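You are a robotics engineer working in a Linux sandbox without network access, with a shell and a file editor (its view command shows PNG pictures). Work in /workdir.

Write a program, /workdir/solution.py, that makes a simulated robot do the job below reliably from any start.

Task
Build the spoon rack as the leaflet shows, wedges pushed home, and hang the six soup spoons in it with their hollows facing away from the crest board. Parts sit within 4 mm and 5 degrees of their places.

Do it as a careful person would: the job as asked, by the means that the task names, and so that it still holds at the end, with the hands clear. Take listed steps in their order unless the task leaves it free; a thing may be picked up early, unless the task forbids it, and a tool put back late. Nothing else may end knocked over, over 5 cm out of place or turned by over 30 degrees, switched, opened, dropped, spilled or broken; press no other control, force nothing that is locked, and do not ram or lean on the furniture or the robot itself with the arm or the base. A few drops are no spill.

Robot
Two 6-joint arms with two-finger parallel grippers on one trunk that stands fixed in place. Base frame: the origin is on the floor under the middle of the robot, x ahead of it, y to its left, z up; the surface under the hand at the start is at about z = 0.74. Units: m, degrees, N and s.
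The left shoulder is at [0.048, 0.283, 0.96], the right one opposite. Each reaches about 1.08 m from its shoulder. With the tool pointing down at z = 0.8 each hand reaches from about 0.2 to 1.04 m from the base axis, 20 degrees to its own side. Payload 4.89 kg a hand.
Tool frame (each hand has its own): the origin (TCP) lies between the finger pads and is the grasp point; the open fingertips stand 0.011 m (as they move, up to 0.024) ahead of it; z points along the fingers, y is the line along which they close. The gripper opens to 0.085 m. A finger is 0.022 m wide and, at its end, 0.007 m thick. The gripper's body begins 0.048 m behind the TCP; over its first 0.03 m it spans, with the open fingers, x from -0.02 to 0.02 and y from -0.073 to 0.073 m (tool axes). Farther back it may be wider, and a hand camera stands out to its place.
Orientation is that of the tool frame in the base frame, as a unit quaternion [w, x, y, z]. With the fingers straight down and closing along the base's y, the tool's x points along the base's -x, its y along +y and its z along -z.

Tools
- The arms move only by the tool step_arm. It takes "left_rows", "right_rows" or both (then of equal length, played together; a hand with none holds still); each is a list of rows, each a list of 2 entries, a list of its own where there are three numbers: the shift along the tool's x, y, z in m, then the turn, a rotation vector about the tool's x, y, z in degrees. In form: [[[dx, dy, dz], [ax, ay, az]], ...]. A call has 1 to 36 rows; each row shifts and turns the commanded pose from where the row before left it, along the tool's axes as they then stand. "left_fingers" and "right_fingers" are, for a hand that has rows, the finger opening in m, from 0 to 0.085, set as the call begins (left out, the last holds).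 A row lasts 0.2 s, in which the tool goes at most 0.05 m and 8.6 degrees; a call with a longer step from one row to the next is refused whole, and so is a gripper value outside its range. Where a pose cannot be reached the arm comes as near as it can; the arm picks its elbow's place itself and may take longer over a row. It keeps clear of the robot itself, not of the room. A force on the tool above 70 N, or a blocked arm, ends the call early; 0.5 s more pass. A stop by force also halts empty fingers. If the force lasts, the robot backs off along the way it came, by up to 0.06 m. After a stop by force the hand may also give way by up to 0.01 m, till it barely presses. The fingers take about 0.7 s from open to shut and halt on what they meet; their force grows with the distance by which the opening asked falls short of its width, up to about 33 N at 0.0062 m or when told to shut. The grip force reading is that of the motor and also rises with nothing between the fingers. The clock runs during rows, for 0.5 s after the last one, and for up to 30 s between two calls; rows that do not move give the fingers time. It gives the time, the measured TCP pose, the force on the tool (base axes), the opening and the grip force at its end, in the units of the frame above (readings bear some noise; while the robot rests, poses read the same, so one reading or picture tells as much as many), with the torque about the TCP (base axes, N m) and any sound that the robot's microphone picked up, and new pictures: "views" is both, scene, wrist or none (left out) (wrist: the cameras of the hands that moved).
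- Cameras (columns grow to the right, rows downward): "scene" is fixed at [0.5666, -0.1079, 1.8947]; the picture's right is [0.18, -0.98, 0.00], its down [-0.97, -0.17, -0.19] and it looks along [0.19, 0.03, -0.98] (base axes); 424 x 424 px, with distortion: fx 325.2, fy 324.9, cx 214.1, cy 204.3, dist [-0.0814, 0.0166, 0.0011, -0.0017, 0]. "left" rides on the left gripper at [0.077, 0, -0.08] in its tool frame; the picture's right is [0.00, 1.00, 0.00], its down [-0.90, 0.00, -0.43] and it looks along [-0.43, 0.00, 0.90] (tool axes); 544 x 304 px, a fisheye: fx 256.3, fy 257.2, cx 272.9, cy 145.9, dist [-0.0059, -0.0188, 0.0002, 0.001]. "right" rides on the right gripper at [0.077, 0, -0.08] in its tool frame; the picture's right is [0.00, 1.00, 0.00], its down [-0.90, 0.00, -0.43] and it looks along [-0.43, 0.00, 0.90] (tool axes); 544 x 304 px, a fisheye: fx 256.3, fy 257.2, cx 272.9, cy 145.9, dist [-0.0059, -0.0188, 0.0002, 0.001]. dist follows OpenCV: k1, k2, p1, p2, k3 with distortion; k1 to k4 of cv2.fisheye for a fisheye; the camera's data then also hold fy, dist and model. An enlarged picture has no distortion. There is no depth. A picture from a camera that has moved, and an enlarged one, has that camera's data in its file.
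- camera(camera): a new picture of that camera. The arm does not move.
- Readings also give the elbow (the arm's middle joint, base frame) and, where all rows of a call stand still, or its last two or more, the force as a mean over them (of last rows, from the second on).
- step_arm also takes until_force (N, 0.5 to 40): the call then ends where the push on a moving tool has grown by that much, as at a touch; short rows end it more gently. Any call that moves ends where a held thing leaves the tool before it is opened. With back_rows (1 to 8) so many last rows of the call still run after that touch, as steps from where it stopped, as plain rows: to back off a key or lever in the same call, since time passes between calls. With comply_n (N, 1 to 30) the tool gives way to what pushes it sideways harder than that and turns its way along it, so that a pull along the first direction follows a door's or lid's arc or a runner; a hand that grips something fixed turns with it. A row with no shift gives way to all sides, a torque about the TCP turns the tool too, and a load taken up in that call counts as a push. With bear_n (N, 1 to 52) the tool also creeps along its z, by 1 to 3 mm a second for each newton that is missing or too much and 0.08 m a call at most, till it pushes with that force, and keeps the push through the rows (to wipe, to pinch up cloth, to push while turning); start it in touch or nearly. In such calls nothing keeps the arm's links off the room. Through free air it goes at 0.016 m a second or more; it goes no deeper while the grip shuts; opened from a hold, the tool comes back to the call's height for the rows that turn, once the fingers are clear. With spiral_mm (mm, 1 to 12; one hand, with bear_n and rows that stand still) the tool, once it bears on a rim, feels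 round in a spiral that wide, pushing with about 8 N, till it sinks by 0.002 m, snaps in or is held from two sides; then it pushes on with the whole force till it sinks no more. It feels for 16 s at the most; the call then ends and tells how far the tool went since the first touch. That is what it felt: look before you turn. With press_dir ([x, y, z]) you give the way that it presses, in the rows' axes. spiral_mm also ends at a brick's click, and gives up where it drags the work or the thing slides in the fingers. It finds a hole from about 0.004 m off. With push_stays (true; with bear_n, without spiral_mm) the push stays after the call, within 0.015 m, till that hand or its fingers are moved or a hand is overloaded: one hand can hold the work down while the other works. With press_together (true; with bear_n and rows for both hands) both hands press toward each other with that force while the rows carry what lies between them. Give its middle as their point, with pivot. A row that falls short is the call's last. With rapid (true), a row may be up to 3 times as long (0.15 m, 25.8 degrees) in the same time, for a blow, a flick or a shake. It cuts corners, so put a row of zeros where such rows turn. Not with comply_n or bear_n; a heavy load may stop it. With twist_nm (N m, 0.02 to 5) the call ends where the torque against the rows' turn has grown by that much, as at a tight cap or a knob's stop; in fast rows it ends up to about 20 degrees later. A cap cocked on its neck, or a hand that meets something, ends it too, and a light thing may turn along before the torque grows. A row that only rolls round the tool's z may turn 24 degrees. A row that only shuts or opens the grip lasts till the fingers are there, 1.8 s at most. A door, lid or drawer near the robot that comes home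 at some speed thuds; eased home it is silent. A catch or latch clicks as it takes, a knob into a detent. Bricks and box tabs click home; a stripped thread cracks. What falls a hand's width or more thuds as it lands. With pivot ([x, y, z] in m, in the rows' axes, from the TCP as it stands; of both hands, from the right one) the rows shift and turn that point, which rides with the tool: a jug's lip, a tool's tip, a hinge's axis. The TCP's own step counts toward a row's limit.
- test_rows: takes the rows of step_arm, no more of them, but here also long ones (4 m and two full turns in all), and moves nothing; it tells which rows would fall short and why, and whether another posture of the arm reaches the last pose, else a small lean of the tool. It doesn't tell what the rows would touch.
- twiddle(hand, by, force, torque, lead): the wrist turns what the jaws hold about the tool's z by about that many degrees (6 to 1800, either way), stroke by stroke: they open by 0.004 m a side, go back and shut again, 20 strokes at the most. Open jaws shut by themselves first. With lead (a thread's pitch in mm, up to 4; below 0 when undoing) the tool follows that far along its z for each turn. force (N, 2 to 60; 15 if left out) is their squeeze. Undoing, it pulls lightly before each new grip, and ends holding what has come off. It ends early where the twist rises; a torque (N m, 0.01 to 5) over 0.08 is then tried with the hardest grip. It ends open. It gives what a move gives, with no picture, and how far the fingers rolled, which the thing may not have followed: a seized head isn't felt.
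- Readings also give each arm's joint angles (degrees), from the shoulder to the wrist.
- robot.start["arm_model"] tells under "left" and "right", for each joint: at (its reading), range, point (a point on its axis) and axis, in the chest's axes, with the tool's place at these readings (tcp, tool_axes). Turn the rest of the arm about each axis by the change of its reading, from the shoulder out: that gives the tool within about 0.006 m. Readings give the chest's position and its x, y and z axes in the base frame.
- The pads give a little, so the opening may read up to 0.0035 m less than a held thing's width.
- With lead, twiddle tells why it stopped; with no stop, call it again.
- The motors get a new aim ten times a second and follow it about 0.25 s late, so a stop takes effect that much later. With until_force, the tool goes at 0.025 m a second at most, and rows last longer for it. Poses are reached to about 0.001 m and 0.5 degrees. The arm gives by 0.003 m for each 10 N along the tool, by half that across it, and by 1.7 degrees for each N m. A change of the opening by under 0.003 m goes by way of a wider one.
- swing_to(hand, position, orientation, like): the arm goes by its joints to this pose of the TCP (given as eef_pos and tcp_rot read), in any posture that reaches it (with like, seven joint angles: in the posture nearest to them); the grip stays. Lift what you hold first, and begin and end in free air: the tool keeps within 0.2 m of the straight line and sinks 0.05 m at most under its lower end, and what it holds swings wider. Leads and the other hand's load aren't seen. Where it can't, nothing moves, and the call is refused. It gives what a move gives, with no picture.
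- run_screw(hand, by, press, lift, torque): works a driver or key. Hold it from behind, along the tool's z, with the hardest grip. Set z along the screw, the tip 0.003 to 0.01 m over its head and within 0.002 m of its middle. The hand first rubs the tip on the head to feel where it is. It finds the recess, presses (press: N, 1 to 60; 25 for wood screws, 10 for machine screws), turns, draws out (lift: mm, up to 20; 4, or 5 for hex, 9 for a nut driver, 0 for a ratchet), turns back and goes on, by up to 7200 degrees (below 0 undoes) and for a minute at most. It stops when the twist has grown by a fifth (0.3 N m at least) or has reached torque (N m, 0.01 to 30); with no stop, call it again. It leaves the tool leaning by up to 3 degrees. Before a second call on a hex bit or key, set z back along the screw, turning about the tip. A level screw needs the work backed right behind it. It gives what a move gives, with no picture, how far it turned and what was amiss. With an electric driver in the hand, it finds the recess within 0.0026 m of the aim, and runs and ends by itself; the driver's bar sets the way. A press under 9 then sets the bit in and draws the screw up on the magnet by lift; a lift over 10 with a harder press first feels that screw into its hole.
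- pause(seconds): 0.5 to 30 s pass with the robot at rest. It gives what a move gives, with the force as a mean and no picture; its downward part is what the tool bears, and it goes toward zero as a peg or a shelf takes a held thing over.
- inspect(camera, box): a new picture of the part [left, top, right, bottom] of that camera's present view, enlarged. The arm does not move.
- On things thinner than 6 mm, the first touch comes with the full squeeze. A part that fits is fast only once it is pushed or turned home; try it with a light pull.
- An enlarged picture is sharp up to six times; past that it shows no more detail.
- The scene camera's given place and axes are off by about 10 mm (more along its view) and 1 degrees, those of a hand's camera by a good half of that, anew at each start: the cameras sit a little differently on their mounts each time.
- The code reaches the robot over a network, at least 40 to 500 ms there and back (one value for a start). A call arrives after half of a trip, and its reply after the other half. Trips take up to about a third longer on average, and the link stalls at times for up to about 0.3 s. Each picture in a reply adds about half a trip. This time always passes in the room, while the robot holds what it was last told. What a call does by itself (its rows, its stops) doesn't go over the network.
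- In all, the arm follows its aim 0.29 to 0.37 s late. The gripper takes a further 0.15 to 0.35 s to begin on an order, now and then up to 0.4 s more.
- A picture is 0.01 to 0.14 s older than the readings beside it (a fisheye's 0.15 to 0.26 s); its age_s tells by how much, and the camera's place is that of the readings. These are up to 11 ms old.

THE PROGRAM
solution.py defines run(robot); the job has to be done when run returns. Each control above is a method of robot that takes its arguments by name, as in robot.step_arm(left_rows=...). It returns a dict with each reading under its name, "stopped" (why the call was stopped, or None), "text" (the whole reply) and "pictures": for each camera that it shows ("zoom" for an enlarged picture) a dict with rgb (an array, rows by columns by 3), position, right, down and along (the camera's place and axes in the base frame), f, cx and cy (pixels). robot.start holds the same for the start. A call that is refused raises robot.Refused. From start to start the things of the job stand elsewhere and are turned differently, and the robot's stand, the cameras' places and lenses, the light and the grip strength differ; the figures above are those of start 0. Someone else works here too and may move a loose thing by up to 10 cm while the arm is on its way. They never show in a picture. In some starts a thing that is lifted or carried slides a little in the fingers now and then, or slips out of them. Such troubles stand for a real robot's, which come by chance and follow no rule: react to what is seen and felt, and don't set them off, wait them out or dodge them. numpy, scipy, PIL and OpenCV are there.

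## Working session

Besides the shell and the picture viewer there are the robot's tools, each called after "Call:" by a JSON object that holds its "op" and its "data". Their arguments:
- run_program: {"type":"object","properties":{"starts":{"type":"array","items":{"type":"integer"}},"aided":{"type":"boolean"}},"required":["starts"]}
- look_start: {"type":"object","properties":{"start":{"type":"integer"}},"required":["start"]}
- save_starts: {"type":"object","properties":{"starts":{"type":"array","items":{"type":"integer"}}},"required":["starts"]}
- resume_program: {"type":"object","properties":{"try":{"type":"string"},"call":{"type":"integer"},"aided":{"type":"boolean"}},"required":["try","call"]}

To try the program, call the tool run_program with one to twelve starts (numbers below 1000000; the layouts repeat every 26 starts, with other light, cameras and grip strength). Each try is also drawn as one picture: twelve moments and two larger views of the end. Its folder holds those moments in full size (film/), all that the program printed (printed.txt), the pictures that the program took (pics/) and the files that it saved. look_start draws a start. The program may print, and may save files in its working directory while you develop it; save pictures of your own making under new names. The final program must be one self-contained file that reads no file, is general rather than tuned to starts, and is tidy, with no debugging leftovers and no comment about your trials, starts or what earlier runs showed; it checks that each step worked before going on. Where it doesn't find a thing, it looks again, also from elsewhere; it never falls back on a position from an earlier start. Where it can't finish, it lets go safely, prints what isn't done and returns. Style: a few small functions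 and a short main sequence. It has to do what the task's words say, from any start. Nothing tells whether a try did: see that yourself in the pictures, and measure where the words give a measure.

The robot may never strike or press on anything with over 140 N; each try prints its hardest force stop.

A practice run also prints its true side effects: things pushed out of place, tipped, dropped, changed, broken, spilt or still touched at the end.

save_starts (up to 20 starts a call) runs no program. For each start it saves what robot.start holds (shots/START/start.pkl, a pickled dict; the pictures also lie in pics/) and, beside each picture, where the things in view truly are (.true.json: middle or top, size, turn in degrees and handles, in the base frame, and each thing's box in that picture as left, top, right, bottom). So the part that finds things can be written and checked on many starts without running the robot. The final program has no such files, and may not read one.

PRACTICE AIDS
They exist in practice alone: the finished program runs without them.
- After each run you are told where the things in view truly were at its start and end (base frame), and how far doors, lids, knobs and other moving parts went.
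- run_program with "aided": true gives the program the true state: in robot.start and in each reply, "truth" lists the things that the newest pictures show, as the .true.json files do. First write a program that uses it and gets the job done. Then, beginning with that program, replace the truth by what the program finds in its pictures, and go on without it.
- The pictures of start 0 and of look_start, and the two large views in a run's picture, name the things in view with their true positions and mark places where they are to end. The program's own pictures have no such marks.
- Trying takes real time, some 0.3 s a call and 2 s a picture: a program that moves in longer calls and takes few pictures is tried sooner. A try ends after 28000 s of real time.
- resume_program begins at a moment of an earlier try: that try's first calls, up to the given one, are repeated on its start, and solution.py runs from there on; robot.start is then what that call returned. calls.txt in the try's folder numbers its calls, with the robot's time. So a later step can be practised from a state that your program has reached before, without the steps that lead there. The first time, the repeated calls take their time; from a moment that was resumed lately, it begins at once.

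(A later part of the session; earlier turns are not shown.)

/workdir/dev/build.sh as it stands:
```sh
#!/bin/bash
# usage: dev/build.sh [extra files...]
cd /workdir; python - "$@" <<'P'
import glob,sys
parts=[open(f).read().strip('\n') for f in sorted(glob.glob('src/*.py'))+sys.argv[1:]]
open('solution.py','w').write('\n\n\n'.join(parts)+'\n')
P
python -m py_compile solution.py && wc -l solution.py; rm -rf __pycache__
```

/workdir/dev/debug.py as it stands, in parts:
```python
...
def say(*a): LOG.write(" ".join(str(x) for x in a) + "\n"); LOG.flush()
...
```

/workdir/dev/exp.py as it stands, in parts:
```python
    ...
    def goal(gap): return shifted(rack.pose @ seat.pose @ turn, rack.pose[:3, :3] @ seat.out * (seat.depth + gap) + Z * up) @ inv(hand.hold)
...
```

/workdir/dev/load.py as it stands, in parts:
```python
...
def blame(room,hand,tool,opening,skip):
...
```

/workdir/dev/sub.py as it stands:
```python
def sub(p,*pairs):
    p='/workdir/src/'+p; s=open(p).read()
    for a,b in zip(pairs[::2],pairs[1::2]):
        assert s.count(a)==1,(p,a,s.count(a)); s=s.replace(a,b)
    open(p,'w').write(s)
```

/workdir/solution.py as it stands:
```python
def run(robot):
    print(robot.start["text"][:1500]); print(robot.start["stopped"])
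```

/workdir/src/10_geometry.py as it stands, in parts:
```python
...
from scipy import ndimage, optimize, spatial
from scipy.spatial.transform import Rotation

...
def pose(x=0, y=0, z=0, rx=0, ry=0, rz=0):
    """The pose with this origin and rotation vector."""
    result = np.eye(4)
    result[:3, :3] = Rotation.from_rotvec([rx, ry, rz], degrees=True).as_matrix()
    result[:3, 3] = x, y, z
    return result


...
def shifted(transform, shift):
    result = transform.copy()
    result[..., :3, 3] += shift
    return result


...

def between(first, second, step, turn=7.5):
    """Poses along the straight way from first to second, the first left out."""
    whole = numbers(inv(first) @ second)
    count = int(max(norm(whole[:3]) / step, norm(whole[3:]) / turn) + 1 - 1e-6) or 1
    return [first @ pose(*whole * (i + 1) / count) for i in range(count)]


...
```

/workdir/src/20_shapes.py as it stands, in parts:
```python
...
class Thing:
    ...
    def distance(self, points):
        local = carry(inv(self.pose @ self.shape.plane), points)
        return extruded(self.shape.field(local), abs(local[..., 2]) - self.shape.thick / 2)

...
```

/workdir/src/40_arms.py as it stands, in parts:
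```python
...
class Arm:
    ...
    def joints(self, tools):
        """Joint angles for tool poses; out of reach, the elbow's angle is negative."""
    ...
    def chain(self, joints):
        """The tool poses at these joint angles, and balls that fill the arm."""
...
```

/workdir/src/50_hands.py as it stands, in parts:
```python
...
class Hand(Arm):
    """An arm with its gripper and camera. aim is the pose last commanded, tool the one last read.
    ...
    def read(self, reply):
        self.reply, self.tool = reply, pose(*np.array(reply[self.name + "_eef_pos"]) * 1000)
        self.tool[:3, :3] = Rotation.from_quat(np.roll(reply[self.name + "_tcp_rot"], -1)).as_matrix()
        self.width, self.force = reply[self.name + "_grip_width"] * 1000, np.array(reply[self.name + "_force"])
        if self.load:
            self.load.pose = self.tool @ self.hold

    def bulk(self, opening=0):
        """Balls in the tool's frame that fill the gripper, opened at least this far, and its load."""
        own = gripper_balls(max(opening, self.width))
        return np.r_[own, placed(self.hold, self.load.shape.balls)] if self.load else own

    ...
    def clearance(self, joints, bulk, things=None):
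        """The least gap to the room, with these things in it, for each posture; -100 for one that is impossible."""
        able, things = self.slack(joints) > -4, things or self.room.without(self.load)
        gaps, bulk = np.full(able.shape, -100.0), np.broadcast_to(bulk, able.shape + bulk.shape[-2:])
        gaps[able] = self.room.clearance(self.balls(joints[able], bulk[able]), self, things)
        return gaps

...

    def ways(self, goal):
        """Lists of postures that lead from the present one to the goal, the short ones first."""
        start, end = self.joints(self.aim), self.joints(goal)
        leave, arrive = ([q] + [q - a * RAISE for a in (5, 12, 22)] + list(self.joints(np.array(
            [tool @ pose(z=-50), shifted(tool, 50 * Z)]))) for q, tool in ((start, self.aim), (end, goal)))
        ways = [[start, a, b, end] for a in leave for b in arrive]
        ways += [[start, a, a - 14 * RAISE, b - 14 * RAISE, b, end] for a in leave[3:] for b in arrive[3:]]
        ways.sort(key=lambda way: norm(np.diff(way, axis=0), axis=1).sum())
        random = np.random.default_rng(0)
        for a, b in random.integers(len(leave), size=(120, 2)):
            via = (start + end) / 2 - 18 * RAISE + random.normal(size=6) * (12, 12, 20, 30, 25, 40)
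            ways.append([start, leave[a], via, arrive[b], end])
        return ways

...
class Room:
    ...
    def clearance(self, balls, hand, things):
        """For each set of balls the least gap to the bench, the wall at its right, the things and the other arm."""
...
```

```bash
cd /workdir; cat tmp/o1; cat > tmp/d2.py <<'E'
src=open('/workdir/tmp/d1.py').read(); exec(src[:src.index("VERB=")])
import traceback
_go=Hand.go
def go(self,goal,opening=None,poses=None):
    try: _go(self,goal,opening,poses)
    except Trouble:
        print(traceback.extract_stack()[-2].name,'from',self.aim[:3,3],self.joints(self.aim),'to',goal[:3,3],self.joints(goal),self.clearance(self.joints(np.array([self.aim,goal])),self.bulk(opening or 0)))
        print(blame(self.room,self,self.aim,self.width,[self.load]),blame(self.room,self,goal,opening or self.width,[self.load])); raise
Hand.go=go
exec(src[src.index("VERB="):])
E
export OMP_NUM_THREADS=1 OPENBLAS_NUM_THREADS=1; (python tmp/d2.py v 3 > tmp/o1 2>&1 &) ; python tmp/d2.py v 6 2>&1 | tail -8; sleep 5; cat tmp/o1
```

```text
0 sim974 cpu129 foR0> siL0 siL0 shL0 shL0 weL3> weR1 weL2 weL3> weR1 weL3> weL0 crL1 loR0 loR1 loR1 shR3> shL0 shR6> shL2 shR6> shL2
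   long as r w25 at[51  0  2] lean40 tw0 0.9 seat
   short c r w23 at[38  0 -3] lean10 tw0 0.0 seat
   short c r w17 at[58  0 -1] lean24 tw25 5.7 to [ 761.  286. -128.]
   short c l w23 at[43  0  2] lean40 tw0 1.6 seat
   short c r w15 at[90  0 -1] lean24 tw25 6.4 to [700. 212.  78.]
put_down from [ 954.48 -205.21  802.79] [  1.87  61.75  53.68 134.76  77.72 -16.51] to [716.39 290.45 801.35] [ 35.25  71.05  34.71 123.73  73.82 -40.67] [14.84 34.  ]
(np.float64(14.84240075877431), 'shelf6 ball40(r14) sl45') (np.float64(35.00000000000034), 'bench ball23(r0) sl27')
6 sim880 cpu107 [no free way for the right arm]
   short c r w23 at[38  0 -5] lean0 tw0 2.8 to [ 698.  250. -132.]
   side l w10 at[  0  21 121] lean30 tw0 0.3 seat
   side l w10 at[  0  14 119] lean0 tw0 0.0 seat
   shelf l w44 at[ 0  0 -5] lean0 tw0 0.0 seat
   shelf r w44 at[-2  0 -1] lean20 tw0 0.1 seat
   wedge r w13 at[-12   0   4] lean50 tw0 0.8 seat
   wedge l w13 at[-15   0   3] lean40 tw0 1.2 seat
   wedge r w13 at[-20   0  -4] lean0 tw0 0.5 seat
   crest b l w8 at[-10   0  59] lean50 tw0 0.9 seat
   long as r w25 at[46  0 -5] lean0 tw0 0.0 seat
   long as r w25 at[49  0  0] lean30 tw0 1.9 seat
   long as r w16 at[128   0  -1] lean24 tw50 7.9 to [ 731.  423. -133.]
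   long as l w25 at[51  0  2] lean40 tw0 0.5 seat
   short c r w23 at[38  0 -3] lean10 tw0 0.0 seat
   short c l w23 at[43  0  2] lean40 tw0 1.6 seat
   short c r w15 at[90  0 -1] lean24 tw25 6.2 to [693. 209.  70.]
   short c l w23 at[43  0  2] lean40 tw0 1.6 seat
3 sim816 cpu80 [no grip brings a wedge to its place]
```

```bash
cd /workdir; python - <<'E'
exec(open('/workdir/dev/sub.py').read())
p='/workdir/src/50_hands.py'; s=open(p).read()
a=s.index('    def ways(self, goal):'); b=s.index('    def go(self')
s=s[:a]+'''    def waypoints(self, ends):
        """Postures through which a way between two tool poses may lead: theirs, and more above and around them."""
        own, random = self.joints(ends), np.random.default_rng(0)
        backed = [self.joints(tools) for tools in (ends @ pose(z=-50), shifted(ends, 50 * Z), shifted(ends, 120 * Z))]
        spread = random.uniform(0.2, 1.3, (200, 1))
        drawn = own[0] + (own[1] - own[0]) * random.choice((0, 0.5, 1), (200, 1))
        drawn += spread * (random.normal(size=(200, 6)) * (12, 12, 20, 25, 20, 30) - 20 * RAISE)
        return np.concatenate([own, *backed, *(own - angle * RAISE for angle in (5, 12, 22, 36)), drawn])

    def route(self, goal, opening=0):
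        """Tool poses along the shortest free way to the goal, or None; it may be narrow only near its ends."""
        bulk, ends = self.bulk(opening), np.array([self.aim, goal])
        tight = self.clearance(self.joints(ends), bulk)

        def free(joints):
            far = np.stack([remoteness(self.chain(joints)[0], end) for end in ends], 1)
            return self.clearance(joints, bulk) >= np.minimum((tight - 2 + 0.2 * np.maximum(far - 40, 0)).min(1), 26)

        nodes = self.waypoints(ends)
        nodes, legs = nodes[free(nodes)], {}
        lengths = spatial.distance.cdist(nodes, nodes) + 8
        for _ in range(400 if tight[1] > 5 else 0):
            distances, onward = csgraph.dijkstra(lengths, indices=1, return_predecessors=True)
            way = [0]
            while way[-1] != 1 and np.isfinite(distances[0]):
                way.append(onward[way[-1]])
            for a, b in set(zip(way, way[1:])) - set(legs):
                legs[a, b] = np.linspace(nodes[a], nodes[b], int(max(abs(nodes[b] - nodes[a]) / (1, 1, 1, 2, 2, 4))) + 2)
                if not (free(legs[a, b][::6]).all() and free(legs[a, b]).all()):
                    lengths[a, b] = lengths[b, a] = np.inf
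            if np.isfinite(lengths[way[:-1], way[1:]]).all():
                return self.paced(np.concatenate([legs[leg] for leg in zip(way, way[1:])]), bulk) if way[1:] else None
        return None

    def paced(self, joints, bulk):
        """Tool poses along these postures, one for each row, closer together where the way is narrow."""
        tools = self.chain(joints)[0]
        steps = remoteness(tools[1:], tools[:-1])
        gone = np.r_[0, np.cumsum(steps)]
        pace = np.min(np.clip(0.7 * self.clearance(joints, bulk), 7, 46) + 0.3 * abs(gone - gone[:, None]), 1)
        turns = remoteness(tools[1:], tools[:-1], 0) / 16
        time = np.r_[0, np.cumsum(np.maximum(turns, steps / pace[1:]) + 1e-6)]
        times = np.linspace(0, time[-1], int(time[-1]) + 2)[1:]
        return list(self.chain(np.stack([np.interp(times, time, angles) for angles in joints.T], 1))[0])

'''+s[b:]
open(p,'w').write(s)
sub('10_geometry.py','''def between(''','''def remoteness(first, second, weight=1):
    """How far poses lie apart, with a degree counted as 2 mm and their distance by this weight."""
    return norm((first - second)[..., :3, :] * (81, 81, 81, weight), axis=(-2, -1))


def between(''','from scipy.spatial','from scipy.sparse import csgraph\nfrom scipy.spatial')
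E
export OMP_NUM_THREADS=1 OPENBLAS_NUM_THREADS=1; (python tmp/d2.py q 0 > tmp/o1 2>&1 &) ; python tmp/d2.py q 6 2>&1 | tail -8; sleep 25; cat tmp/o1
```

```text
6 sim891 cpu126 siL1 siL0 shR0 shL1 weL3> weR1 weL1 weL3> weR1 weL0 crL3 loR0 loR1 loR4> loR1 shR0 shR6> shL2 shR6> shL2
```

```bash
cd /workdir; cat tmp/o1; for d in runs/014_* runs/015_*; do echo $d $(stat -c %y $d/solution.py | cut -c12-19) $(ls $d/pics | head -1) $(stat -c %y $d/pics/$(ls $d/pics | head -1) | cut -c12-19) $(stat -c %y $d/log.txt | cut -c12-19) $(tail -1 $d/calls.txt); done
```

```text
0 sim941 cpu160 foR0> siL0 siL0 shL0 shL0 weL3> weR1 weL2 weL3> weR1 weL3> weL0 crL1 loR0 loR1 loR1 shR3> shL0 shR6> shL2 shR6> shR2
runs/014_start0 20:44:44 000_left.json 00:00:00 20:48:25 70 170.0 s step_arm
runs/014_start1 20:44:44 000_left.json 00:00:00 20:49:13 78 219.6 s step_arm
runs/014_start13 20:45:42 000_left.json 00:00:00 20:48:54 66 144.7 s step_arm
runs/014_start15 20:44:43 000_left.json 00:00:00 20:48:49 76 197.5 s step_arm
runs/014_start16 20:45:43 000_left.json 00:00:00 20:49:10 66 161.8 s step_arm
runs/014_start2 20:45:12 000_left.json 00:00:00 20:49:28 80 212.8 s step_arm
runs/014_start22 20:45:41 000_left.json 00:00:00 20:49:53 80 220.1 s step_arm
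runs/014_start3 20:44:43 000_left.json 00:00:00 20:49:27 85 235.3 s step_arm
runs/014_start5 20:45:11 000_left.json 00:00:00 20:49:26 84 208.3 s step_arm
runs/014_start6 20:45:12 000_left.json 00:00:00 20:49:18 80 187.1 s step_arm
runs/014_start7 20:45:40 000_left.json 00:00:00 20:49:15 70 175.5 s step_arm
runs/014_start8 20:45:12 000_left.json 00:00:00 20:49:38 81 230.4 s step_arm
runs/015_start0 21:50:49 000_left.json 00:00:00 22:28:23 675 1972.2 s step_arm
runs/015_start1 21:50:49 000_left.json 00:00:00 21:54:58 37 124.0 s step_arm
runs/015_start5 21:50:48 000_left.json 00:00:00 22:03:19 184 578.4 s step_arm
```

```bash
cd /workdir; cat >> dev/debug.py <<'E'
_persist = persist
def persist(room, step, *a):
    try: _persist(room, step, *a)
    except Trouble:
        if not a or a[0].shape in (SIDE, SHELF, CREST) or any(h.load for h in room.hands): raise
        say("!! SKIPPED", a[0].name)
E
dev/build.sh dev/debug.py
```

```text
1607 solution.py
```

Call:
{"op": "run_program", "data": {"starts": [4,9,10,11,12,14,17,18,19,20,21,23], "aided": true}}

```text
start 4: the simulator could not run this start; take another

start 9: the program ran to its end; ended at 1960 s after 575 calls; force stops 0; side effects: none; picture: runs/017_start9/film.png
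truly, at the start (base frame, m): rack foot middle [0.874, -0.081, 0.751], turned -87.0 degrees; rack side middle [0.882, 0.126, 0.852], turned -78.0 degrees; rack side middle [0.865, 0.204, 0.852], turned -78.0 degrees; rack shelf middle [0.63, -0.088, 0.76], turned -90.0 degrees; wedge middle [0.692, 0.441, 0.746], turned -40.0 degrees; wedge middle [0.889, 0.359, 0.746], turned -157.0 degrees; rack shelf middle [0.705, -0.087, 0.76], turned -90.0 degrees; wedge middle [0.681, 0.345, 0.746], turned -43.0 degrees; wedge middle [0.702, 0.081, 0.746], turned -155.0 degrees; crest board middle [0.847, 0.282, 0.791], turned 12.0 degrees; short cherry soup spoon middle [0.831, -0.483, 0.757], turned 154.0 degrees; short cherry soup spoon middle [0.911, -0.326, 0.753], turned 84.0 degrees; short cherry soup spoon middle [0.964, -0.498, 0.746], turned 100.0 degrees; long ash soup spoon middle [0.783, -0.311, 0.76], turned 0.0 degrees; long ash soup spoon middle [0.684, -0.395, 0.76], turned -3.0 degrees; long ash soup spoon middle [0.666, -0.536, 0.755], turned 121.0 degrees
truly, at the end (base frame, m): rack foot middle [0.873, -0.081, 0.751], turned -87.0 degrees; rack side middle [0.88, -0.181, 0.847], turned -87.0 degrees; rack side middle [0.87, 0.019, 0.847], turned -87.0 degrees; rack shelf middle [0.886, -0.08, 0.906], turned 93.0 degrees; wedge middle [0.828, 0.016, 0.868], turned 93.0 degrees; wedge middle [0.882, 0.019, 0.918], turned 93.0 degrees; rack shelf middle [0.833, -0.083, 0.856], turned 93.0 degrees; wedge middle [0.892, -0.18, 0.918], turned -87.0 degrees; wedge middle [0.838, -0.185, 0.868], turned -87.0 degrees; crest board middle [0.929, -0.079, 0.956], turned -87.0 degrees; short cherry soup spoon middle [0.832, -0.083, 0.861], turned -4.0 degrees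; short cherry soup spoon middle [0.91, -0.326, 0.759], turned 83.0 degrees; short cherry soup spoon middle [0.836, -0.138, 0.861], turned 12.0 degrees; long ash soup spoon middle [0.886, -0.081, 0.906], turned 108.0 degrees; long ash soup spoon middle [0.888, -0.135, 0.906], turned -176.0 degrees; long ash soup spoon middle [0.882, -0.026, 0.906], turned 34.0 degrees
trouble: a wedge was not found
trouble: the fingers did not get hold of the short cherry spoon
trouble: the fingers did not get hold of the short cherry spoon
trouble: the fingers did not get hold of the short cherry spoon
trouble: a short spoon was not found
trouble: a short spoon was not found

start 10: the program did not end by itself; ended at 383 s after 138 calls; force stops 0; side effects: none; picture: runs/017_start10/film.png
truly, at the start (base frame, m): rack foot middle [0.847, -0.042, 0.751], turned -92.0 degrees; rack side middle [0.893, 0.156, 0.852], turned -86.0 degrees; rack side middle [0.887, 0.235, 0.852], turned -86.0 degrees; rack shelf middle [0.649, 0.013, 0.76], turned -89.0 degrees; wedge middle [0.776, 0.257, 0.746], turned 54.0 degrees; wedge middle [0.888, 0.428, 0.746], turned -130.0 degrees; rack shelf middle [0.722, -0.002, 0.76], turned 93.0 degrees; wedge middle [0.68, 0.211, 0.746], turned -40.0 degrees; wedge middle [0.681, 0.284, 0.746], turned -45.0 degrees; crest board middle [0.879, 0.315, 0.791], turned 4.0 degrees; short cherry soup spoon middle [0.914, -0.227, 0.76], turned 17.0 degrees; short cherry soup spoon middle [0.93, -0.386, 0.76], turned 50.0 degrees; short cherry soup spoon middle [0.933, -0.496, 0.746], turned 180.0 degrees; long ash soup spoon middle [0.709, -0.298, 0.76], turned -5.0 degrees; long ash soup spoon middle [0.686, -0.378, 0.76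], turned 179.0 degrees; long ash soup spoon middle [0.704, -0.531, 0.753], turned 133.0 degrees
truly, at the end (base frame, m): rack foot middle [0.847, -0.042, 0.751], turned -92.0 degrees; rack side middle [0.852, 0.058, 0.847], turned -92.0 degrees; rack side middle [0.845, -0.142, 0.847], turned -92.0 degrees; rack shelf middle [0.861, -0.042, 0.906], turned 88.0 degrees; wedge middle [0.776, 0.257, 0.746], turned 54.0 degrees; wedge middle [0.888, 0.428, 0.746], turned -130.0 degrees; rack shelf middle [0.807, -0.04, 0.856], turned -92.0 degrees; wedge middle [0.68, 0.211, 0.746], turned -40.0 degrees; wedge middle [0.681, 0.284, 0.746], turned -45.0 degrees; crest board middle [0.879, 0.315, 0.791], turned 4.0 degrees; short cherry soup spoon middle [0.914, -0.227, 0.76], turned 17.0 degrees; short cherry soup spoon middle [0.93, -0.386, 0.76], turned 50.0 degrees; short cherry soup spoon middle [0.933, -0.496, 0.746], turned 180.0 degrees; long ash soup spoon middle [0.709, -0.298, 0.76], turned -5.0 degrees; long ash soup spoon middle [0.686, -0.378, 0.76], turned 179.0 degrees; long ash soup spoon middle [0.704, -0.531, 0.753], turned 133.0 degrees

start 11: the program did not end by itself; ended at 535 s after 203 calls; force stops 0; side effects: none; picture: runs/017_start11/film.png
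truly, at the start (base frame, m): rack foot middle [0.859, -0.027, 0.751], turned -91.0 degrees; rack side middle [0.759, 0.17, 0.852], turned -102.0 degrees; rack side middle [0.776, 0.248, 0.852], turned -102.0 degrees; rack shelf middle [0.657, -0.026, 0.76], turned -91.0 degrees; wedge middle [0.617, 0.295, 0.746], turned 68.0 degrees; wedge middle [0.681, 0.437, 0.746], turned 3.0 degrees; rack shelf middle [0.732, -0.028, 0.76], turned -91.0 degrees; wedge middle [0.648, 0.222, 0.746], turned -78.0 degrees; wedge middle [0.993, 0.228, 0.746], turned 100.0 degrees; crest board middle [0.791, 0.327, 0.791], turned -12.0 degrees; short cherry soup spoon middle [0.904, -0.26, 0.757], turned 57.0 degrees; short cherry soup spoon middle [0.916, -0.357, 0.76], turned 12.0 degrees; short cherry soup spoon middle [0.955, -0.473, 0.751], turned 103.0 degrees; long ash soup spoon middle [0.708, -0.225, 0.76], turned -13.0 degrees; long ash soup spoon middle [0.703, -0.33, 0.76], turned 155.0 degrees; long ash soup spoon middle [0.734, -0.487, 0.746], turned 13.0 degrees
truly, at the end (base frame, m): rack foot middle [0.858, -0.027, 0.751], turned -92.0 degrees; rack side middle [0.858, -0.128, 0.847], turned -92.0 degrees; rack side middle [0.863, 0.071, 0.847], turned -92.0 degrees; rack shelf middle [0.873, -0.03, 0.906], turned 88.0 degrees; wedge middle [0.617, 0.295, 0.746], turned 68.0 degrees; wedge middle [0.821, 0.07, 0.868], turned 88.0 degrees; rack shelf middle [0.819, -0.028, 0.856], turned 88.0 degrees; wedge middle [0.816, -0.127, 0.868], turned -92.0 degrees; wedge middle [0.993, 0.228, 0.746], turned 100.0 degrees; crest board middle [0.791, 0.327, 0.791], turned -12.0 degrees; short cherry soup spoon middle [0.904, -0.26, 0.757], turned 57.0 degrees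; short cherry soup spoon middle [0.916, -0.357, 0.76], turned 12.0 degrees; short cherry soup spoon middle [0.955, -0.473, 0.751], turned 103.0 degrees; long ash soup spoon middle [0.708, -0.225, 0.76], turned -13.0 degrees; long ash soup spoon middle [0.703, -0.33, 0.76], turned 155.0 degrees; long ash soup spoon middle [0.734, -0.487, 0.746], turned 13.0 degrees

start 12: the program ran to its end; ended at 1860 s after 514 calls; force stops 0; side effects: cure post1 tipped; rack foot on the floor; rack side1 on the floor; cure post1 was pushed out of place; picture: runs/017_start12/film.png
truly, at the start (base frame, m): rack foot middle [0.849, 0.008, 0.751], turned -98.0 degrees; rack side middle [0.899, 0.202, 0.852], turned -97.0 degrees; rack side middle [0.909, 0.282, 0.852], turned -97.0 degrees; rack shelf middle [0.63, -0.043, 0.76], turned -90.0 degrees; wedge middle [0.775, 0.188, 0.746], turned -113.0 degrees; wedge middle [0.763, 0.307, 0.746], turned 174.0 degrees; rack shelf middle [0.705, -0.043, 0.76], turned -90.0 degrees; wedge middle [0.681, 0.346, 0.746], turned -121.0 degrees; wedge middle [0.765, 0.454, 0.746], turned 86.0 degrees; crest board middle [0.916, 0.362, 0.791], turned -7.0 degrees; short cherry soup spoon middle [0.878, -0.229, 0.76], turned 10.0 degrees; short cherry soup spoon middle [0.891, -0.306, 0.76], turned 10.0 degrees; short cherry soup spoon middle [0.94, -0.442, 0.755], turned 75.0 degrees; long ash soup spoon middle [0.722, -0.515, 0.746], turned 18.0 degrees; long ash soup spoon middle [0.675, -0.292, 0.759], turned -56.0 degrees; long ash soup spoon middle [0.718, -0.416, 0.76], turned 2.0 degrees
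truly, at the end (base frame, m): rack foot middle [0.45, 0.617, 0.011], turned -35.0 degrees; rack side middle [0.865, 0.688, 0.843], turned -19.0 degrees; rack side middle [0.311, 0.217, 0.005], turned -151.0 degrees; rack shelf middle [0.805, 0.102, 0.746], turned -1.0 degrees; wedge middle [0.775, 0.188, 0.746], turned -113.0 degrees; wedge middle [0.763, 0.307, 0.746], turned 174.0 degrees; rack shelf middle [0.942, 0.618, 0.808], turned 161.0 degrees; wedge middle [0.681, 0.346, 0.746], turned -121.0 degrees; wedge middle [0.765, 0.453, 0.746], turned 86.0 degrees; crest board middle [0.914, 0.418, 0.791], turned -1.0 degrees; short cherry soup spoon middle [0.878, -0.229, 0.76], turned 10.0 degrees; short cherry soup spoon middle [0.891, -0.306, 0.76], turned 10.0 degrees; short cherry soup spoon middle [0.94, -0.442, 0.755], turned 75.0 degrees; long ash soup spoon middle [0.722, -0.515, 0.746], turned 18.0 degrees; long ash soup spoon middle [0.675, -0.292, 0.759], turned -56.0 degrees; long ash soup spoon middle [0.718, -0.416, 0.76], turned 2.0 degrees
trouble: the side is not where it was
trouble: a side did not go in
trouble: a side did not go in
trouble: a side did not go in
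trouble: the lower shelf did not go in
trouble: the rack is not where it was
trouble: the rack is not where it was
trouble: the shelf slipped out of the right hand
trouble: the shelf slipped out of the right hand
ENDED Trouble('giving up')

start 14: the program did not end by itself; ended at 115 s after 38 calls; force stops 0; side effects: none; picture: runs/017_start14/film.png
truly, at the start (base frame, m): rack foot middle [0.855, -0.113, 0.751], turned -95.0 degrees; rack side middle [0.898, 0.142, 0.852], turned -97.0 degrees; rack side middle [0.908, 0.221, 0.852], turned -97.0 degrees; rack shelf middle [0.643, -0.063, 0.76], turned -97.0 degrees; wedge middle [0.663, 0.135, 0.746], turned 83.0 degrees; wedge middle [0.884, 0.367, 0.746], turned -7.0 degrees; rack shelf middle [0.718, -0.072, 0.76], turned -97.0 degrees; wedge middle [0.756, 0.204, 0.746], turned -44.0 degrees; wedge middle [0.653, 0.388, 0.746], turned -115.0 degrees; crest board middle [0.915, 0.301, 0.791], turned -7.0 degrees; short cherry soup spoon middle [0.776, -0.567, 0.746], turned 156.0 degrees; short cherry soup spoon middle [0.93, -0.412, 0.76], turned -7.0 degrees; short cherry soup spoon middle [0.938, -0.529, 0.751], turned -74.0 degrees; long ash soup spoon middle [0.889, -0.309, 0.76], turned 168.0 degrees; long ash soup spoon middle [0.75, -0.389, 0.76], turned -7.0 degrees; long ash soup spoon middle [0.74, -0.467, 0.76], turned -7.0 degrees
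truly, at the end (base frame, m): rack foot middle [0.855, -0.113, 0.751], turned -95.0 degrees; rack side middle [0.898, 0.142, 0.852], turned -97.0 degrees; rack side middle [0.908, 0.221, 0.852], turned -97.0 degrees; rack shelf middle [0.643, -0.063, 0.76], turned -97.0 degrees; wedge middle [0.663, 0.135, 0.746], turned 83.0 degrees; wedge middle [0.884, 0.367, 0.746], turned -7.0 degrees; rack shelf middle [0.718, -0.072, 0.76], turned -97.0 degrees; wedge middle [0.756, 0.204, 0.746], turned -44.0 degrees; wedge middle [0.653, 0.388, 0.746], turned -115.0 degrees; crest board middle [0.915, 0.301, 0.791], turned -7.0 degrees; short cherry soup spoon middle [0.776, -0.567, 0.746], turned 156.0 degrees; short cherry soup spoon middle [0.93, -0.412, 0.76], turned -7.0 degrees; short cherry soup spoon middle [0.938, -0.529, 0.751], turned -74.0 degrees; long ash soup spoon middle [0.889, -0.309, 0.76], turned 168.0 degrees; long ash soup spoon middle [0.75, -0.389, 0.76], turned -7.0 degrees; long ash soup spoon middle [0.74, -0.467, 0.76], turned -7.0 degrees

start 17: the program ran to its end; ended at 1657 s after 510 calls; force stops 0; side effects: none; picture: runs/017_start17/film.png
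truly, at the start (base frame, m): rack foot middle [0.875, -0.042, 0.751], turned -72.0 degrees; rack side middle [0.911, 0.216, 0.852], turned -111.0 degrees; rack side middle [0.94, 0.291, 0.852], turned -111.0 degrees; rack shelf middle [0.626, -0.036, 0.76], turned -91.0 degrees; wedge middle [0.723, 0.426, 0.746], turned -12.0 degrees; wedge middle [0.744, 0.301, 0.746], turned 59.0 degrees; rack shelf middle [0.701, -0.037, 0.76], turned -91.0 degrees; wedge middle [0.702, 0.148, 0.746], turned 109.0 degrees; wedge middle [0.653, 0.289, 0.746], turned -35.0 degrees; crest board middle [0.967, 0.366, 0.791], turned -21.0 degrees; short cherry soup spoon middle [0.773, -0.486, 0.746], turned -171.0 degrees; short cherry soup spoon middle [0.942, -0.275, 0.76], turned -179.0 degrees; short cherry soup spoon middle [0.901, -0.488, 0.746], turned -78.0 degrees; long ash soup spoon middle [0.687, -0.249, 0.76], turned 5.0 degrees; long ash soup spoon middle [0.693, -0.327, 0.76], turned 5.0 degrees; long ash soup spoon middle [0.7, -0.404, 0.76], turned 5.0 degrees
truly, at the end (base frame, m): rack foot middle [0.821, 0.029, 0.751], turned -84.0 degrees; rack side middle [0.812, 0.129, 0.847], turned -84.0 degrees; rack side middle [0.834, -0.07, 0.847], turned -84.0 degrees; rack shelf middle [0.835, 0.031, 0.906], turned 96.0 degrees; wedge middle [0.792, -0.077, 0.868], turned -84.0 degrees; wedge middle [0.771, 0.124, 0.868], turned 97.0 degrees; rack shelf middle [0.782, 0.025, 0.856], turned 96.0 degrees; wedge middle [0.846, -0.068, 0.918], turned -84.0 degrees; wedge middle [0.824, 0.129, 0.918], turned 96.0 degrees; crest board middle [0.877, 0.036, 0.956], turned -84.0 degrees; short cherry soup spoon middle [0.775, 0.079, 0.861], turned 13.0 degrees;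 short cherry soup spoon middle [0.782, 0.025, 0.861], turned 12.0 degrees; short cherry soup spoon middle [0.788, -0.03, 0.861], turned 3.0 degrees; long ash soup spoon middle [0.827, 0.085, 0.906], turned 4.0 degrees; long ash soup spoon middle [0.839, -0.024, 0.906], turned -176.0 degrees; long ash soup spoon middle [0.834, 0.031, 0.906], turned 78.0 degrees

start 18: the program ran to its end; ended at 1771 s after 566 calls; force stops 0; side effects: none; picture: runs/017_start18/film.png
truly, at the start (base frame, m): rack foot middle [0.843, -0.088, 0.751], turned -94.0 degrees; rack side middle [0.836, 0.178, 0.852], turned -92.0 degrees; rack side middle [0.839, 0.258, 0.852], turned -92.0 degrees; rack shelf middle [0.616, 0.001, 0.758], turned 94.0 degrees; wedge middle [0.745, 0.123, 0.746], turned 102.0 degrees; wedge middle [0.726, 0.292, 0.746], turned 132.0 degrees; rack shelf middle [0.698, -0.1, 0.76], turned -88.0 degrees; wedge middle [0.715, 0.195, 0.746], turned 14.0 degrees; wedge middle [1.003, 0.102, 0.746], turned 41.0 degrees; crest board middle [0.839, 0.338, 0.791], turned -2.0 degrees; short cherry soup spoon middle [0.89, -0.264, 0.76], turned 1.0 degrees; short cherry soup spoon middle [0.906, -0.365, 0.76], turned 6.0 degrees; short cherry soup spoon middle [0.914, -0.442, 0.76], turned 6.0 degrees; long ash soup spoon middle [0.702, -0.293, 0.76], turned 2.0 degrees; long ash soup spoon middle [0.704, -0.371, 0.76], turned 2.0 degrees; long ash soup spoon middle [0.82, -0.539, 0.746], turned -12.0 degrees
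truly, at the end (base frame, m): rack foot middle [0.843, -0.087, 0.751], turned -94.0 degrees; rack side middle [0.838, -0.187, 0.847], turned -94.0 degrees; rack side middle [0.852, 0.013, 0.847], turned -94.0 degrees; rack shelf middle [0.857, -0.088, 0.906], turned -94.0 degrees; wedge middle [0.81, 0.018, 0.868], turned 87.0 degrees; wedge middle [0.863, 0.012, 0.918], turned 84.0 degrees; rack shelf middle [0.803, -0.084, 0.856], turned 86.0 degrees; wedge middle [0.85, -0.187, 0.918], turned -94.0 degrees; wedge middle [0.796, -0.187, 0.868], turned -93.0 degrees; crest board middle [0.898, -0.091, 0.956], turned -94.0 degrees; short cherry soup spoon middle [0.804, -0.084, 0.861], turned -14.0 degrees; short cherry soup spoon middle [0.798, -0.139, 0.861], turned -7.0 degrees; short cherry soup spoon middle [0.808, -0.029, 0.861], turned -14.0 degrees; long ash soup spoon middle [0.851, -0.143, 0.906], turned 6.0 degrees; long ash soup spoon middle [0.855, -0.088, 0.906], turned -153.0 degrees; long ash soup spoon middle [0.859, -0.033, 0.906], turned 10.0 degrees
trouble: the short cherry spoon slipped out of the left hand
trouble: the left arm was stopped: stopped in row 1 (left hand): the held thing left the tool; the commanded pose is now the measured one

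start 19: the simulator could not run this start; take another

start 20: the program did not end by itself; ended at 114 s after 38 calls; force stops 0; side effects: none; picture: runs/017_start20/film.png
truly, at the start (base frame, m): rack foot middle [0.908, -0.041, 0.751], turned -89.0 degrees; rack side middle [0.873, 0.154, 0.852], turned -91.0 degrees; rack side middle [0.875, 0.234, 0.852], turned -91.0 degrees; rack shelf middle [0.684, -0.099, 0.76], turned -95.0 degrees; wedge middle [0.749, 0.108, 0.746], turned 37.0 degrees; wedge middle [0.721, 0.173, 0.746], turned 28.0 degrees; rack shelf middle [0.759, -0.106, 0.76], turned -95.0 degrees; wedge middle [0.684, 0.331, 0.746], turned -127.0 degrees; wedge middle [0.777, 0.398, 0.746], turned -177.0 degrees; crest board middle [0.875, 0.314, 0.791], turned -1.0 degrees; short cherry soup spoon middle [0.847, -0.269, 0.746], turned 103.0 degrees; short cherry soup spoon middle [0.921, -0.387, 0.76], turned -1.0 degrees; short cherry soup spoon middle [0.903, -0.499, 0.752], turned 82.0 degrees; long ash soup spoon middle [0.753, -0.485, 0.76], turned 5.0 degrees; long ash soup spoon middle [0.712, -0.354, 0.76], turned 121.0 degrees; long ash soup spoon middle [0.756, -0.565, 0.746], turned -173.0 degrees
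truly, at the end (base frame, m): rack foot middle [0.908, -0.041, 0.751], turned -89.0 degrees; rack side middle [0.873, 0.154, 0.852], turned -91.0 degrees; rack side middle [0.875, 0.234, 0.852], turned -91.0 degrees; rack shelf middle [0.684, -0.099, 0.76], turned -95.0 degrees; wedge middle [0.749, 0.108, 0.746], turned 37.0 degrees; wedge middle [0.721, 0.173, 0.746], turned 28.0 degrees; rack shelf middle [0.759, -0.106, 0.76], turned -95.0 degrees; wedge middle [0.684, 0.331, 0.746], turned -127.0 degrees; wedge middle [0.777, 0.398, 0.746], turned -177.0 degrees; crest board middle [0.875, 0.314, 0.791], turned -1.0 degrees; short cherry soup spoon middle [0.847, -0.269, 0.746], turned 103.0 degrees; short cherry soup spoon middle [0.921, -0.387, 0.76], turned -1.0 degrees; short cherry soup spoon middle [0.903, -0.499, 0.752], turned 82.0 degrees; long ash soup spoon middle [0.753, -0.485, 0.76], turned 5.0 degrees; long ash soup spoon middle [0.712, -0.354, 0.76], turned 121.0 degrees; long ash soup spoon middle [0.756, -0.565, 0.746], turned -173.0 degrees

start 21: the program did not end by itself; ended at 1415 s after 431 calls; force stops 0; side effects: none; picture: runs/017_start21/film.png
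truly, at the start (base frame, m): rack foot middle [0.869, -0.016, 0.751], turned -88.0 degrees; rack side middle [0.956, 0.191, 0.852], turned -63.0 degrees; rack side middle [0.92, 0.263, 0.852], turned -63.0 degrees; rack shelf middle [0.643, 0.025, 0.76], turned -96.0 degrees; wedge middle [0.764, 0.225, 0.746], turned 148.0 degrees; wedge middle [0.637, 0.264, 0.746], turned -71.0 degrees; rack shelf middle [0.736, -0.026, 0.76], turned -90.0 degrees; wedge middle [0.725, 0.409, 0.746], turned -1.0 degrees; wedge middle [0.738, 0.155, 0.746], turned 124.0 degrees; crest board middle [0.882, 0.333, 0.791], turned 27.0 degrees; short cherry soup spoon middle [0.884, -0.208, 0.746], turned -168.0 degrees; short cherry soup spoon middle [0.892, -0.349, 0.76], turned 3.0 degrees; short cherry soup spoon middle [0.915, -0.474, 0.754], turned -104.0 degrees; long ash soup spoon middle [0.722, -0.294, 0.76], turned -4.0 degrees; long ash soup spoon middle [0.716, -0.372, 0.76], turned -4.0 degrees; long ash soup spoon middle [0.726, -0.468, 0.76], turned 14.0 degrees
truly, at the end (base frame, m): rack foot middle [0.868, -0.015, 0.751], turned -89.0 degrees; rack side middle [0.868, 0.085, 0.847], turned -89.0 degrees; rack side middle [0.873, -0.115, 0.847], turned -89.0 degrees; rack shelf middle [0.882, -0.015, 0.906], turned -89.0 degrees; wedge middle [0.826, 0.083, 0.869], turned 91.0 degrees; wedge middle [0.831, -0.116, 0.868], turned -88.0 degrees; rack shelf middle [0.829, -0.016, 0.856], turned 91.0 degrees; wedge middle [0.88, 0.084, 0.918], turned 91.0 degrees; wedge middle [0.885, -0.114, 0.918], turned -88.0 degrees; crest board middle [0.924, -0.015, 0.956], turned -89.0 degrees; short cherry soup spoon middle [0.884, -0.208, 0.746], turned -168.0 degrees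; short cherry soup spoon middle [0.828, -0.016, 0.86], turned -176.0 degrees; short cherry soup spoon middle [0.895, -0.461, 0.754], turned -145.0 degrees; long ash soup spoon middle [0.88, -0.015, 0.906], turned 176.0 degrees; long ash soup spoon middle [0.882, -0.07, 0.906], turned -171.0 degrees; long ash soup spoon middle [0.879, 0.04, 0.906], turned -166.0 degrees
trouble: the fingers did not get hold of the short cherry spoon
trouble: the fingers did not get hold of the short cherry spoon

start 23: the program did not end by itself; ended at 190 s after 56 calls; force stops 0; side effects: none; picture: runs/017_start23/film.png
truly, at the start (base frame, m): rack foot middle [0.917, -0.109, 0.751], turned -74.0 degrees; rack side middle [0.996, 0.132, 0.852], turned -63.0 degrees; rack side middle [0.96, 0.203, 0.852], turned -63.0 degrees; rack shelf middle [0.694, -0.08, 0.76], turned -90.0 degrees; wedge middle [0.799, 0.118, 0.746], turned -155.0 degrees; wedge middle [0.837, 0.444, 0.746], turned -49.0 degrees; rack shelf middle [0.769, -0.08, 0.76], turned -90.0 degrees; wedge middle [0.732, 0.117, 0.746], turned 109.0 degrees; wedge middle [0.736, 0.342, 0.746], turned -113.0 degrees; crest board middle [0.921, 0.273, 0.791], turned 27.0 degrees; short cherry soup spoon middle [0.924, -0.364, 0.76], turned -3.0 degrees; short cherry soup spoon middle [0.758, -0.557, 0.746], turned 0.0 degrees; short cherry soup spoon middle [0.955, -0.558, 0.751], turned 89.0 degrees; long ash soup spoon middle [0.747, -0.303, 0.76], turned -2.0 degrees; long ash soup spoon middle [0.744, -0.381, 0.76], turned -2.0 degrees; long ash soup spoon middle [0.742, -0.459, 0.76], turned -2.0 degrees
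truly, at the end (base frame, m): rack foot middle [0.879, -0.139, 0.751], turned -90.0 degrees; rack side middle [0.996, 0.132, 0.852], turned -63.0 degrees; rack side middle [0.96, 0.203, 0.852], turned -63.0 degrees; rack shelf middle [0.694, -0.08, 0.76], turned -90.0 degrees; wedge middle [0.799, 0.118, 0.746], turned -155.0 degrees; wedge middle [0.837, 0.444, 0.746], turned -49.0 degrees; rack shelf middle [0.769, -0.08, 0.76], turned -90.0 degrees; wedge middle [0.732, 0.117, 0.746], turned 109.0 degrees; wedge middle [0.736, 0.342, 0.746], turned -113.0 degrees; crest board middle [0.921, 0.273, 0.791], turned 27.0 degrees; short cherry soup spoon middle [0.924, -0.364, 0.76], turned -3.0 degrees; short cherry soup spoon middle [0.758, -0.557, 0.746], turned 0.0 degrees; short cherry soup spoon middle [0.955, -0.558, 0.751], turned 89.0 degrees; long ash soup spoon middle [0.747, -0.303, 0.76], turned -2.0 degrees; long ash soup spoon middle [0.744, -0.381, 0.76], turned -2.0 degrees; long ash soup spoon middle [0.742, -0.459, 0.76], turned -2.0 degrees
```

```bash
cd /workdir; free -m; nproc; cat /sys/fs/cgroup/memory.max /sys/fs/cgroup/memory.peak /sys/fs/cgroup/memory.events 2>/dev/null; for s in 4 10 11 14 19 20 21 23; do echo "== $s"; ls runs/017_start$s | tr '\n' ' '; stat -c %y runs/017_start$s/log.txt | cut -c12-19; tail -2 runs/017_start$s/printed.txt | cut -c1-200; tail -2 runs/017_start$s/log.txt | cut -c1-150; done; dmesg 2>/dev/null | tail -5
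```

```text
               total        used        free      shared  buff/cache   available
Mem:            3987         374        3484          13         349        3612
Swap:              0           0           0
2
== 4
log.txt pics printed.txt room.pkl solution.py 23:45:07
trouble: no free way for the right arm
trouble: no free way for the right arm
!! TROUBLE no free way for the right arm
== review  #161 cpu155
== 10
calls.txt film film.png log.txt pics printed.txt room.pkl solution.py 23:42:53
     l #137 t382 n6   at [ 690.9  419.5 1053.4] err [ 1.7 -0.3 -1.7] 0.2 F [ 0.2  0.  -0.4] w19.6   
== fill 4 a wedge #138 cpu120
== 11
calls.txt film film.png log.txt pics printed.txt room.pkl solution.py 23:55:40
  TRUE rack: we[-95.6 -40.4 106. ] y-180 t0 we[101.4 -38.5 106. ] y0 t0
== fill 6 a wedge #203 cpu173
== 14
calls.txt film film.png log.txt pics printed.txt room.pkl solution.py 23:34:15
explored ['fo', 'st', 'si', 'si', 'cr', 'le', 'sh', 'sh', 'lo', 'lo', 'lo', 'sh', 'sh', 'sh', 'we', 'we', 'we', 'we'] [(True, array([ 7.1,  0.8,  2.2,
== place_foot  #38 cpu61
== 19
log.txt pics printed.txt room.pkl solution.py 23:45:04
     l #170 t447 n6   at [ 682.6  419.6 1055.7] err [-1.6 -0.2  0.6] 0.3 F [-0.2  1.   0.4] w54.1   
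== fill 4 a wedge #171 cpu162
== 20
calls.txt film film.png log.txt pics printed.txt room.pkl solution.py 23:33:52
explored ['fo', 'st', 'si', 'si', 'cr', 'le', 'sh', 'sh', 'lo', 'lo', 'lo', 'sh', 'sh', 'sh', 'we', 'we', 'we', 'we'] [(True, array([ 3.1,  1.1, -5.5,
== place_foot  #38 cpu62
== 21
calls.txt film film.png log.txt pics printed.txt room.pkl solution.py 00:15:30
trouble: the fingers did not get hold of the short cherry spoon
trouble: the fingers did not get hold of the short cherry spoon
     r #432 t1413 n7   at [ 730.4  348.4 1039.4] err [-0.3 -0.8  0.5] 0.5 F [-0.8 -0.1 -0.6] w26.8   
== fill 13 a short spoon #433 cpu301
== 23
calls.txt film film.png log.txt pics printed.txt room.pkl solution.py 23:37:57
     l #55 t189 n10   at [902.8 -31.5 886.9] err [1.  0.  0.5] 0.4 F [-0.1  0.6  0.3] w24.4   
   fit foot [22, 23] sup 0.87 seen 544 [-0.8  1.1 -0.  -0.   0.   0.4] TRUE-belief [-0.2 -0.9 -0.7] yaw -0.4 tilt 0/0
```

```bash
cd /workdir
cut -c1-210 runs/017_start12/log.txt | awk '/== place_foot/{f=1} f' | head -48
```

```text
== place_foot  #38 cpu59
 - drag  #38 cpu100
 - locate foot [849.1   8.1 751. ] #38 cpu100
     r #39 t163 n17   at [ 472. -284. 1116.] err [ 0.5  2.  -0.8] 0.5 F [ 0.4  0.  -0.6] w85.1   
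     l #40 t166 n11   at [830.6  56.2 917.6] err [-0.1 -0.1  0.5] 0.3 F [ 0.4 -0.1 -0.1] w85.2   
     l #42 t172 n16   at [901.   73.5 901.4] err [-2.4 -0.3 -1.2] 0.3 F [ 1.3 -0.6 -0.6] w85.2   
   fit foot [19, 20] sup 0.93 seen 819 [ 0.  0. -0.  0.  0.  0.] TRUE-belief [-0.1 -0.   0. ] yaw -0.0 tilt 0/0
 - grasp foot left w20 at[-115    1   -3] lean16 tw0 cam[ 0. -1.] cost 0.1 to [825.1  28.1 -82. ] #43 cpu101
     l #44 t180 n22 open 24.5  at [850.  124.8 820.1] err [ 1.4  0.4 -0.3] 0.3 F [-0.3  0.2  0.6] w24.7   
   fit foot [21] sup 0.93 seen 466 [ 0.6  0.4 -0.5  0.1 -0.  -0.1] TRUE-belief [-0.4  0.6  0.5] yaw 0.0 tilt 0/0
   fit foot [19, 20, 21] sup 0.90 seen 1285 [ 0.2  0.1 -0.  -0.   0.  -0. ] TRUE-belief [-0.2  0.2  0. ] yaw -0.0 tilt 0/0
     l #46 t184 n3   at [855.8 123.2 795.6] err [0.7 0.4 0. ] 0.4 F [0.6 0.3 0. ] w24.7   
     l #47 t186 n1   at [855.6 123.3 795.7] err [0.5 0.5 0.3] 0.1 F [ 0.4 -0.7  0.1] w24.7   
     l #48 t188 n5  {'until_force': 5} at [858.8 123.7 782.3] err [-0.2  1.4  0.3] 0.1 F [-1.1  0.   0.5] w24.7   
     l #49 t189 n1   at [860.4 122.5 781.3] err [ 0.6  1.3 -0.3] 0.3 F [-0.7  1.1  1.4] w24.7   
     l #50 t191 n1 open 0.0  at [860.5 122.4 781.4] err [ 0.7  1.2 -0.2] 0.3 F [ 0.  -0.8  0.1] w19.6   
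     l #51 t194 n11   at [804.  141.  781.4] err [ 0.   0.9 -0.1] 0.3 F [-1.3 -0.4  0.4] w19.8   
     l #52 t196 n1 open 24.5  at [804.3 141.  781.4] err [ 0.3  0.9 -0.1] 0.3 F [0.4 0.6 0.1] w24.4   
     l #53 t198 n4   at [793.3 138.7 819.4] err [ 0.6  0.1 -0.4] 0.3 F [0.6 0.5 0.3] w24.4   
 - locate foot [824.2  27.4 751.5] #53 cpu102
     l #54 t201 n6   at [799.7  51.3 922.4] err [1.9 2.1 0.4] 0.3 F [ 0.1 -0.3  0.8] w24.4   
     l #56 t206 n11   at [863.1 140.6 878.4] err [0.9 0.2 0.2] 0.6 F [-2.4 -2.4  3.2] w24.4   
   fit foot [22, 23] sup 0.79 seen 660 [ 1.3  0.2 -0.  -0.   0.  -0.1] TRUE-belief [ 0.4 -1.2 -0.5] yaw -0.6 tilt 0/0
== fill 0 a side #57 cpu107
 - locate side [780.8 610.3 852. ] #57 cpu107
     l #58 t218 n16   at [ 778.7  645.8 1000.5] err [ 2.2  0.7 -1.4] 0.4 F [ 0.5 -0.2  0.1] w24.4   
     l #60 t224 n11   at [745.9 729.4 939.8] err [-1.  -1.6 -1.4] 0.1 F [-0.1  0.3  0.7] w24.4   
   fit stand+ [24, 25] sup 0.20 seen 1364 [ 5.5 -4.1 -0.   0.  -0.   1.3] 
   fit side [24, 25] sup 0.20 seen 332 [-0.3  0.1 -0.   0.1  0.1 -0.2] TRUE-belief [ 138.3 -270.3    0. ] yaw 89.0 tilt 4/0
!! TROUBLE the side is not where it was
== review  #61 cpu109
     l #62 t234 n24   at [ 470.3  285.3 1117.9] err [-1.2 -0.7  1.1] 0.2 F [ 0.2  0.1 -0.1] w24.4   
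     r #63 t236 n6   at [ 666.4 -395.6 1058. ] err [ 0.5 -2.4  0.7] 0.4 F [ 0.9  0.7 -0.4] w85.1   
     r #65 t241 n8   at [ 895.5 -280.  1052.3] err [-2.2  0.7 -0.5] 0.4 F [ 0.8  0.5 -0.4] w85.1   
     r #67 t245 n5   at [ 732.  -184.2 1058.5] err [-3.5 -2.  -1. ] 0.4 F [ 0.7 -0.4 -0.7] w85.1   
     r #69 t250 n8   at [ 908.   -36.4 1045.2] err [ 0.3  1.4 -2.3] 0.4 F [-0.8  0.1  0.8] w85.1   
     r #71 t254 n5   at [ 758.8   94.3 1052.7] err [ 3.1  1.6 -0.1] 0.3 F [-0.5  0.3  0.4] w85.1   
     r #73 t258 n4   at [866.5 178.6 998.1] err [ 0.8 -0.7 -0.7] 0.4 F [-0.1  0.3 -0.4] w85.1   
     r #75 t266 n23   at [ 471.2 -290.  1114.5] err [-0.3 -4.  -2.3] 0.4 F [ 0.3 -0.5  0. ] w85.1   
     l #76 t268 n6   at [ 683.   420.8 1057.1] err [-1.2  1.   2. ] 0.5 F [0.8 0.4 0. ] w24.4   
== fill 0 a side #77 cpu150
 - locate side [913.3 347.6 852. ] #77 cpu150
     l #78 t302 n8   at [ 876.2  338.4 1000.9] err [0.5 2.1 0. ] 0.5 F [-0.5 -0.2 -0.2] w24.4   
     l #80 t307 n9   at [926.8 302.  997.2] err [ 0.5 -0.5 -1.4] 0.1 F [ 0.1 -0.6 -0.3] w24.4   
   fit stand+ [33, 34] sup 0.55 seen 1169 [ 4.4  4.2 -0.  -0.   0.  -3. ] 
   fit side [33, 34] sup 0.32 seen 451 [ 0.   0.  -0.  -0.2 -1.  -0.1] TRUE-belief [-3.9  0.9  0. ] yaw 1.4 tilt 4/1
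 - grasp side left w10 at[  0  19 120] lean20 tw0 cam[ 0. -1.] cost 0.1 to seat #81 cpu151
     l #82 t316 n24 open 34.0  at [913.9 345.1 946. ] err [ 0.6  0.2 -0.9] 0.2 F [-0.2  0.1 -0.5] w34.5   
```

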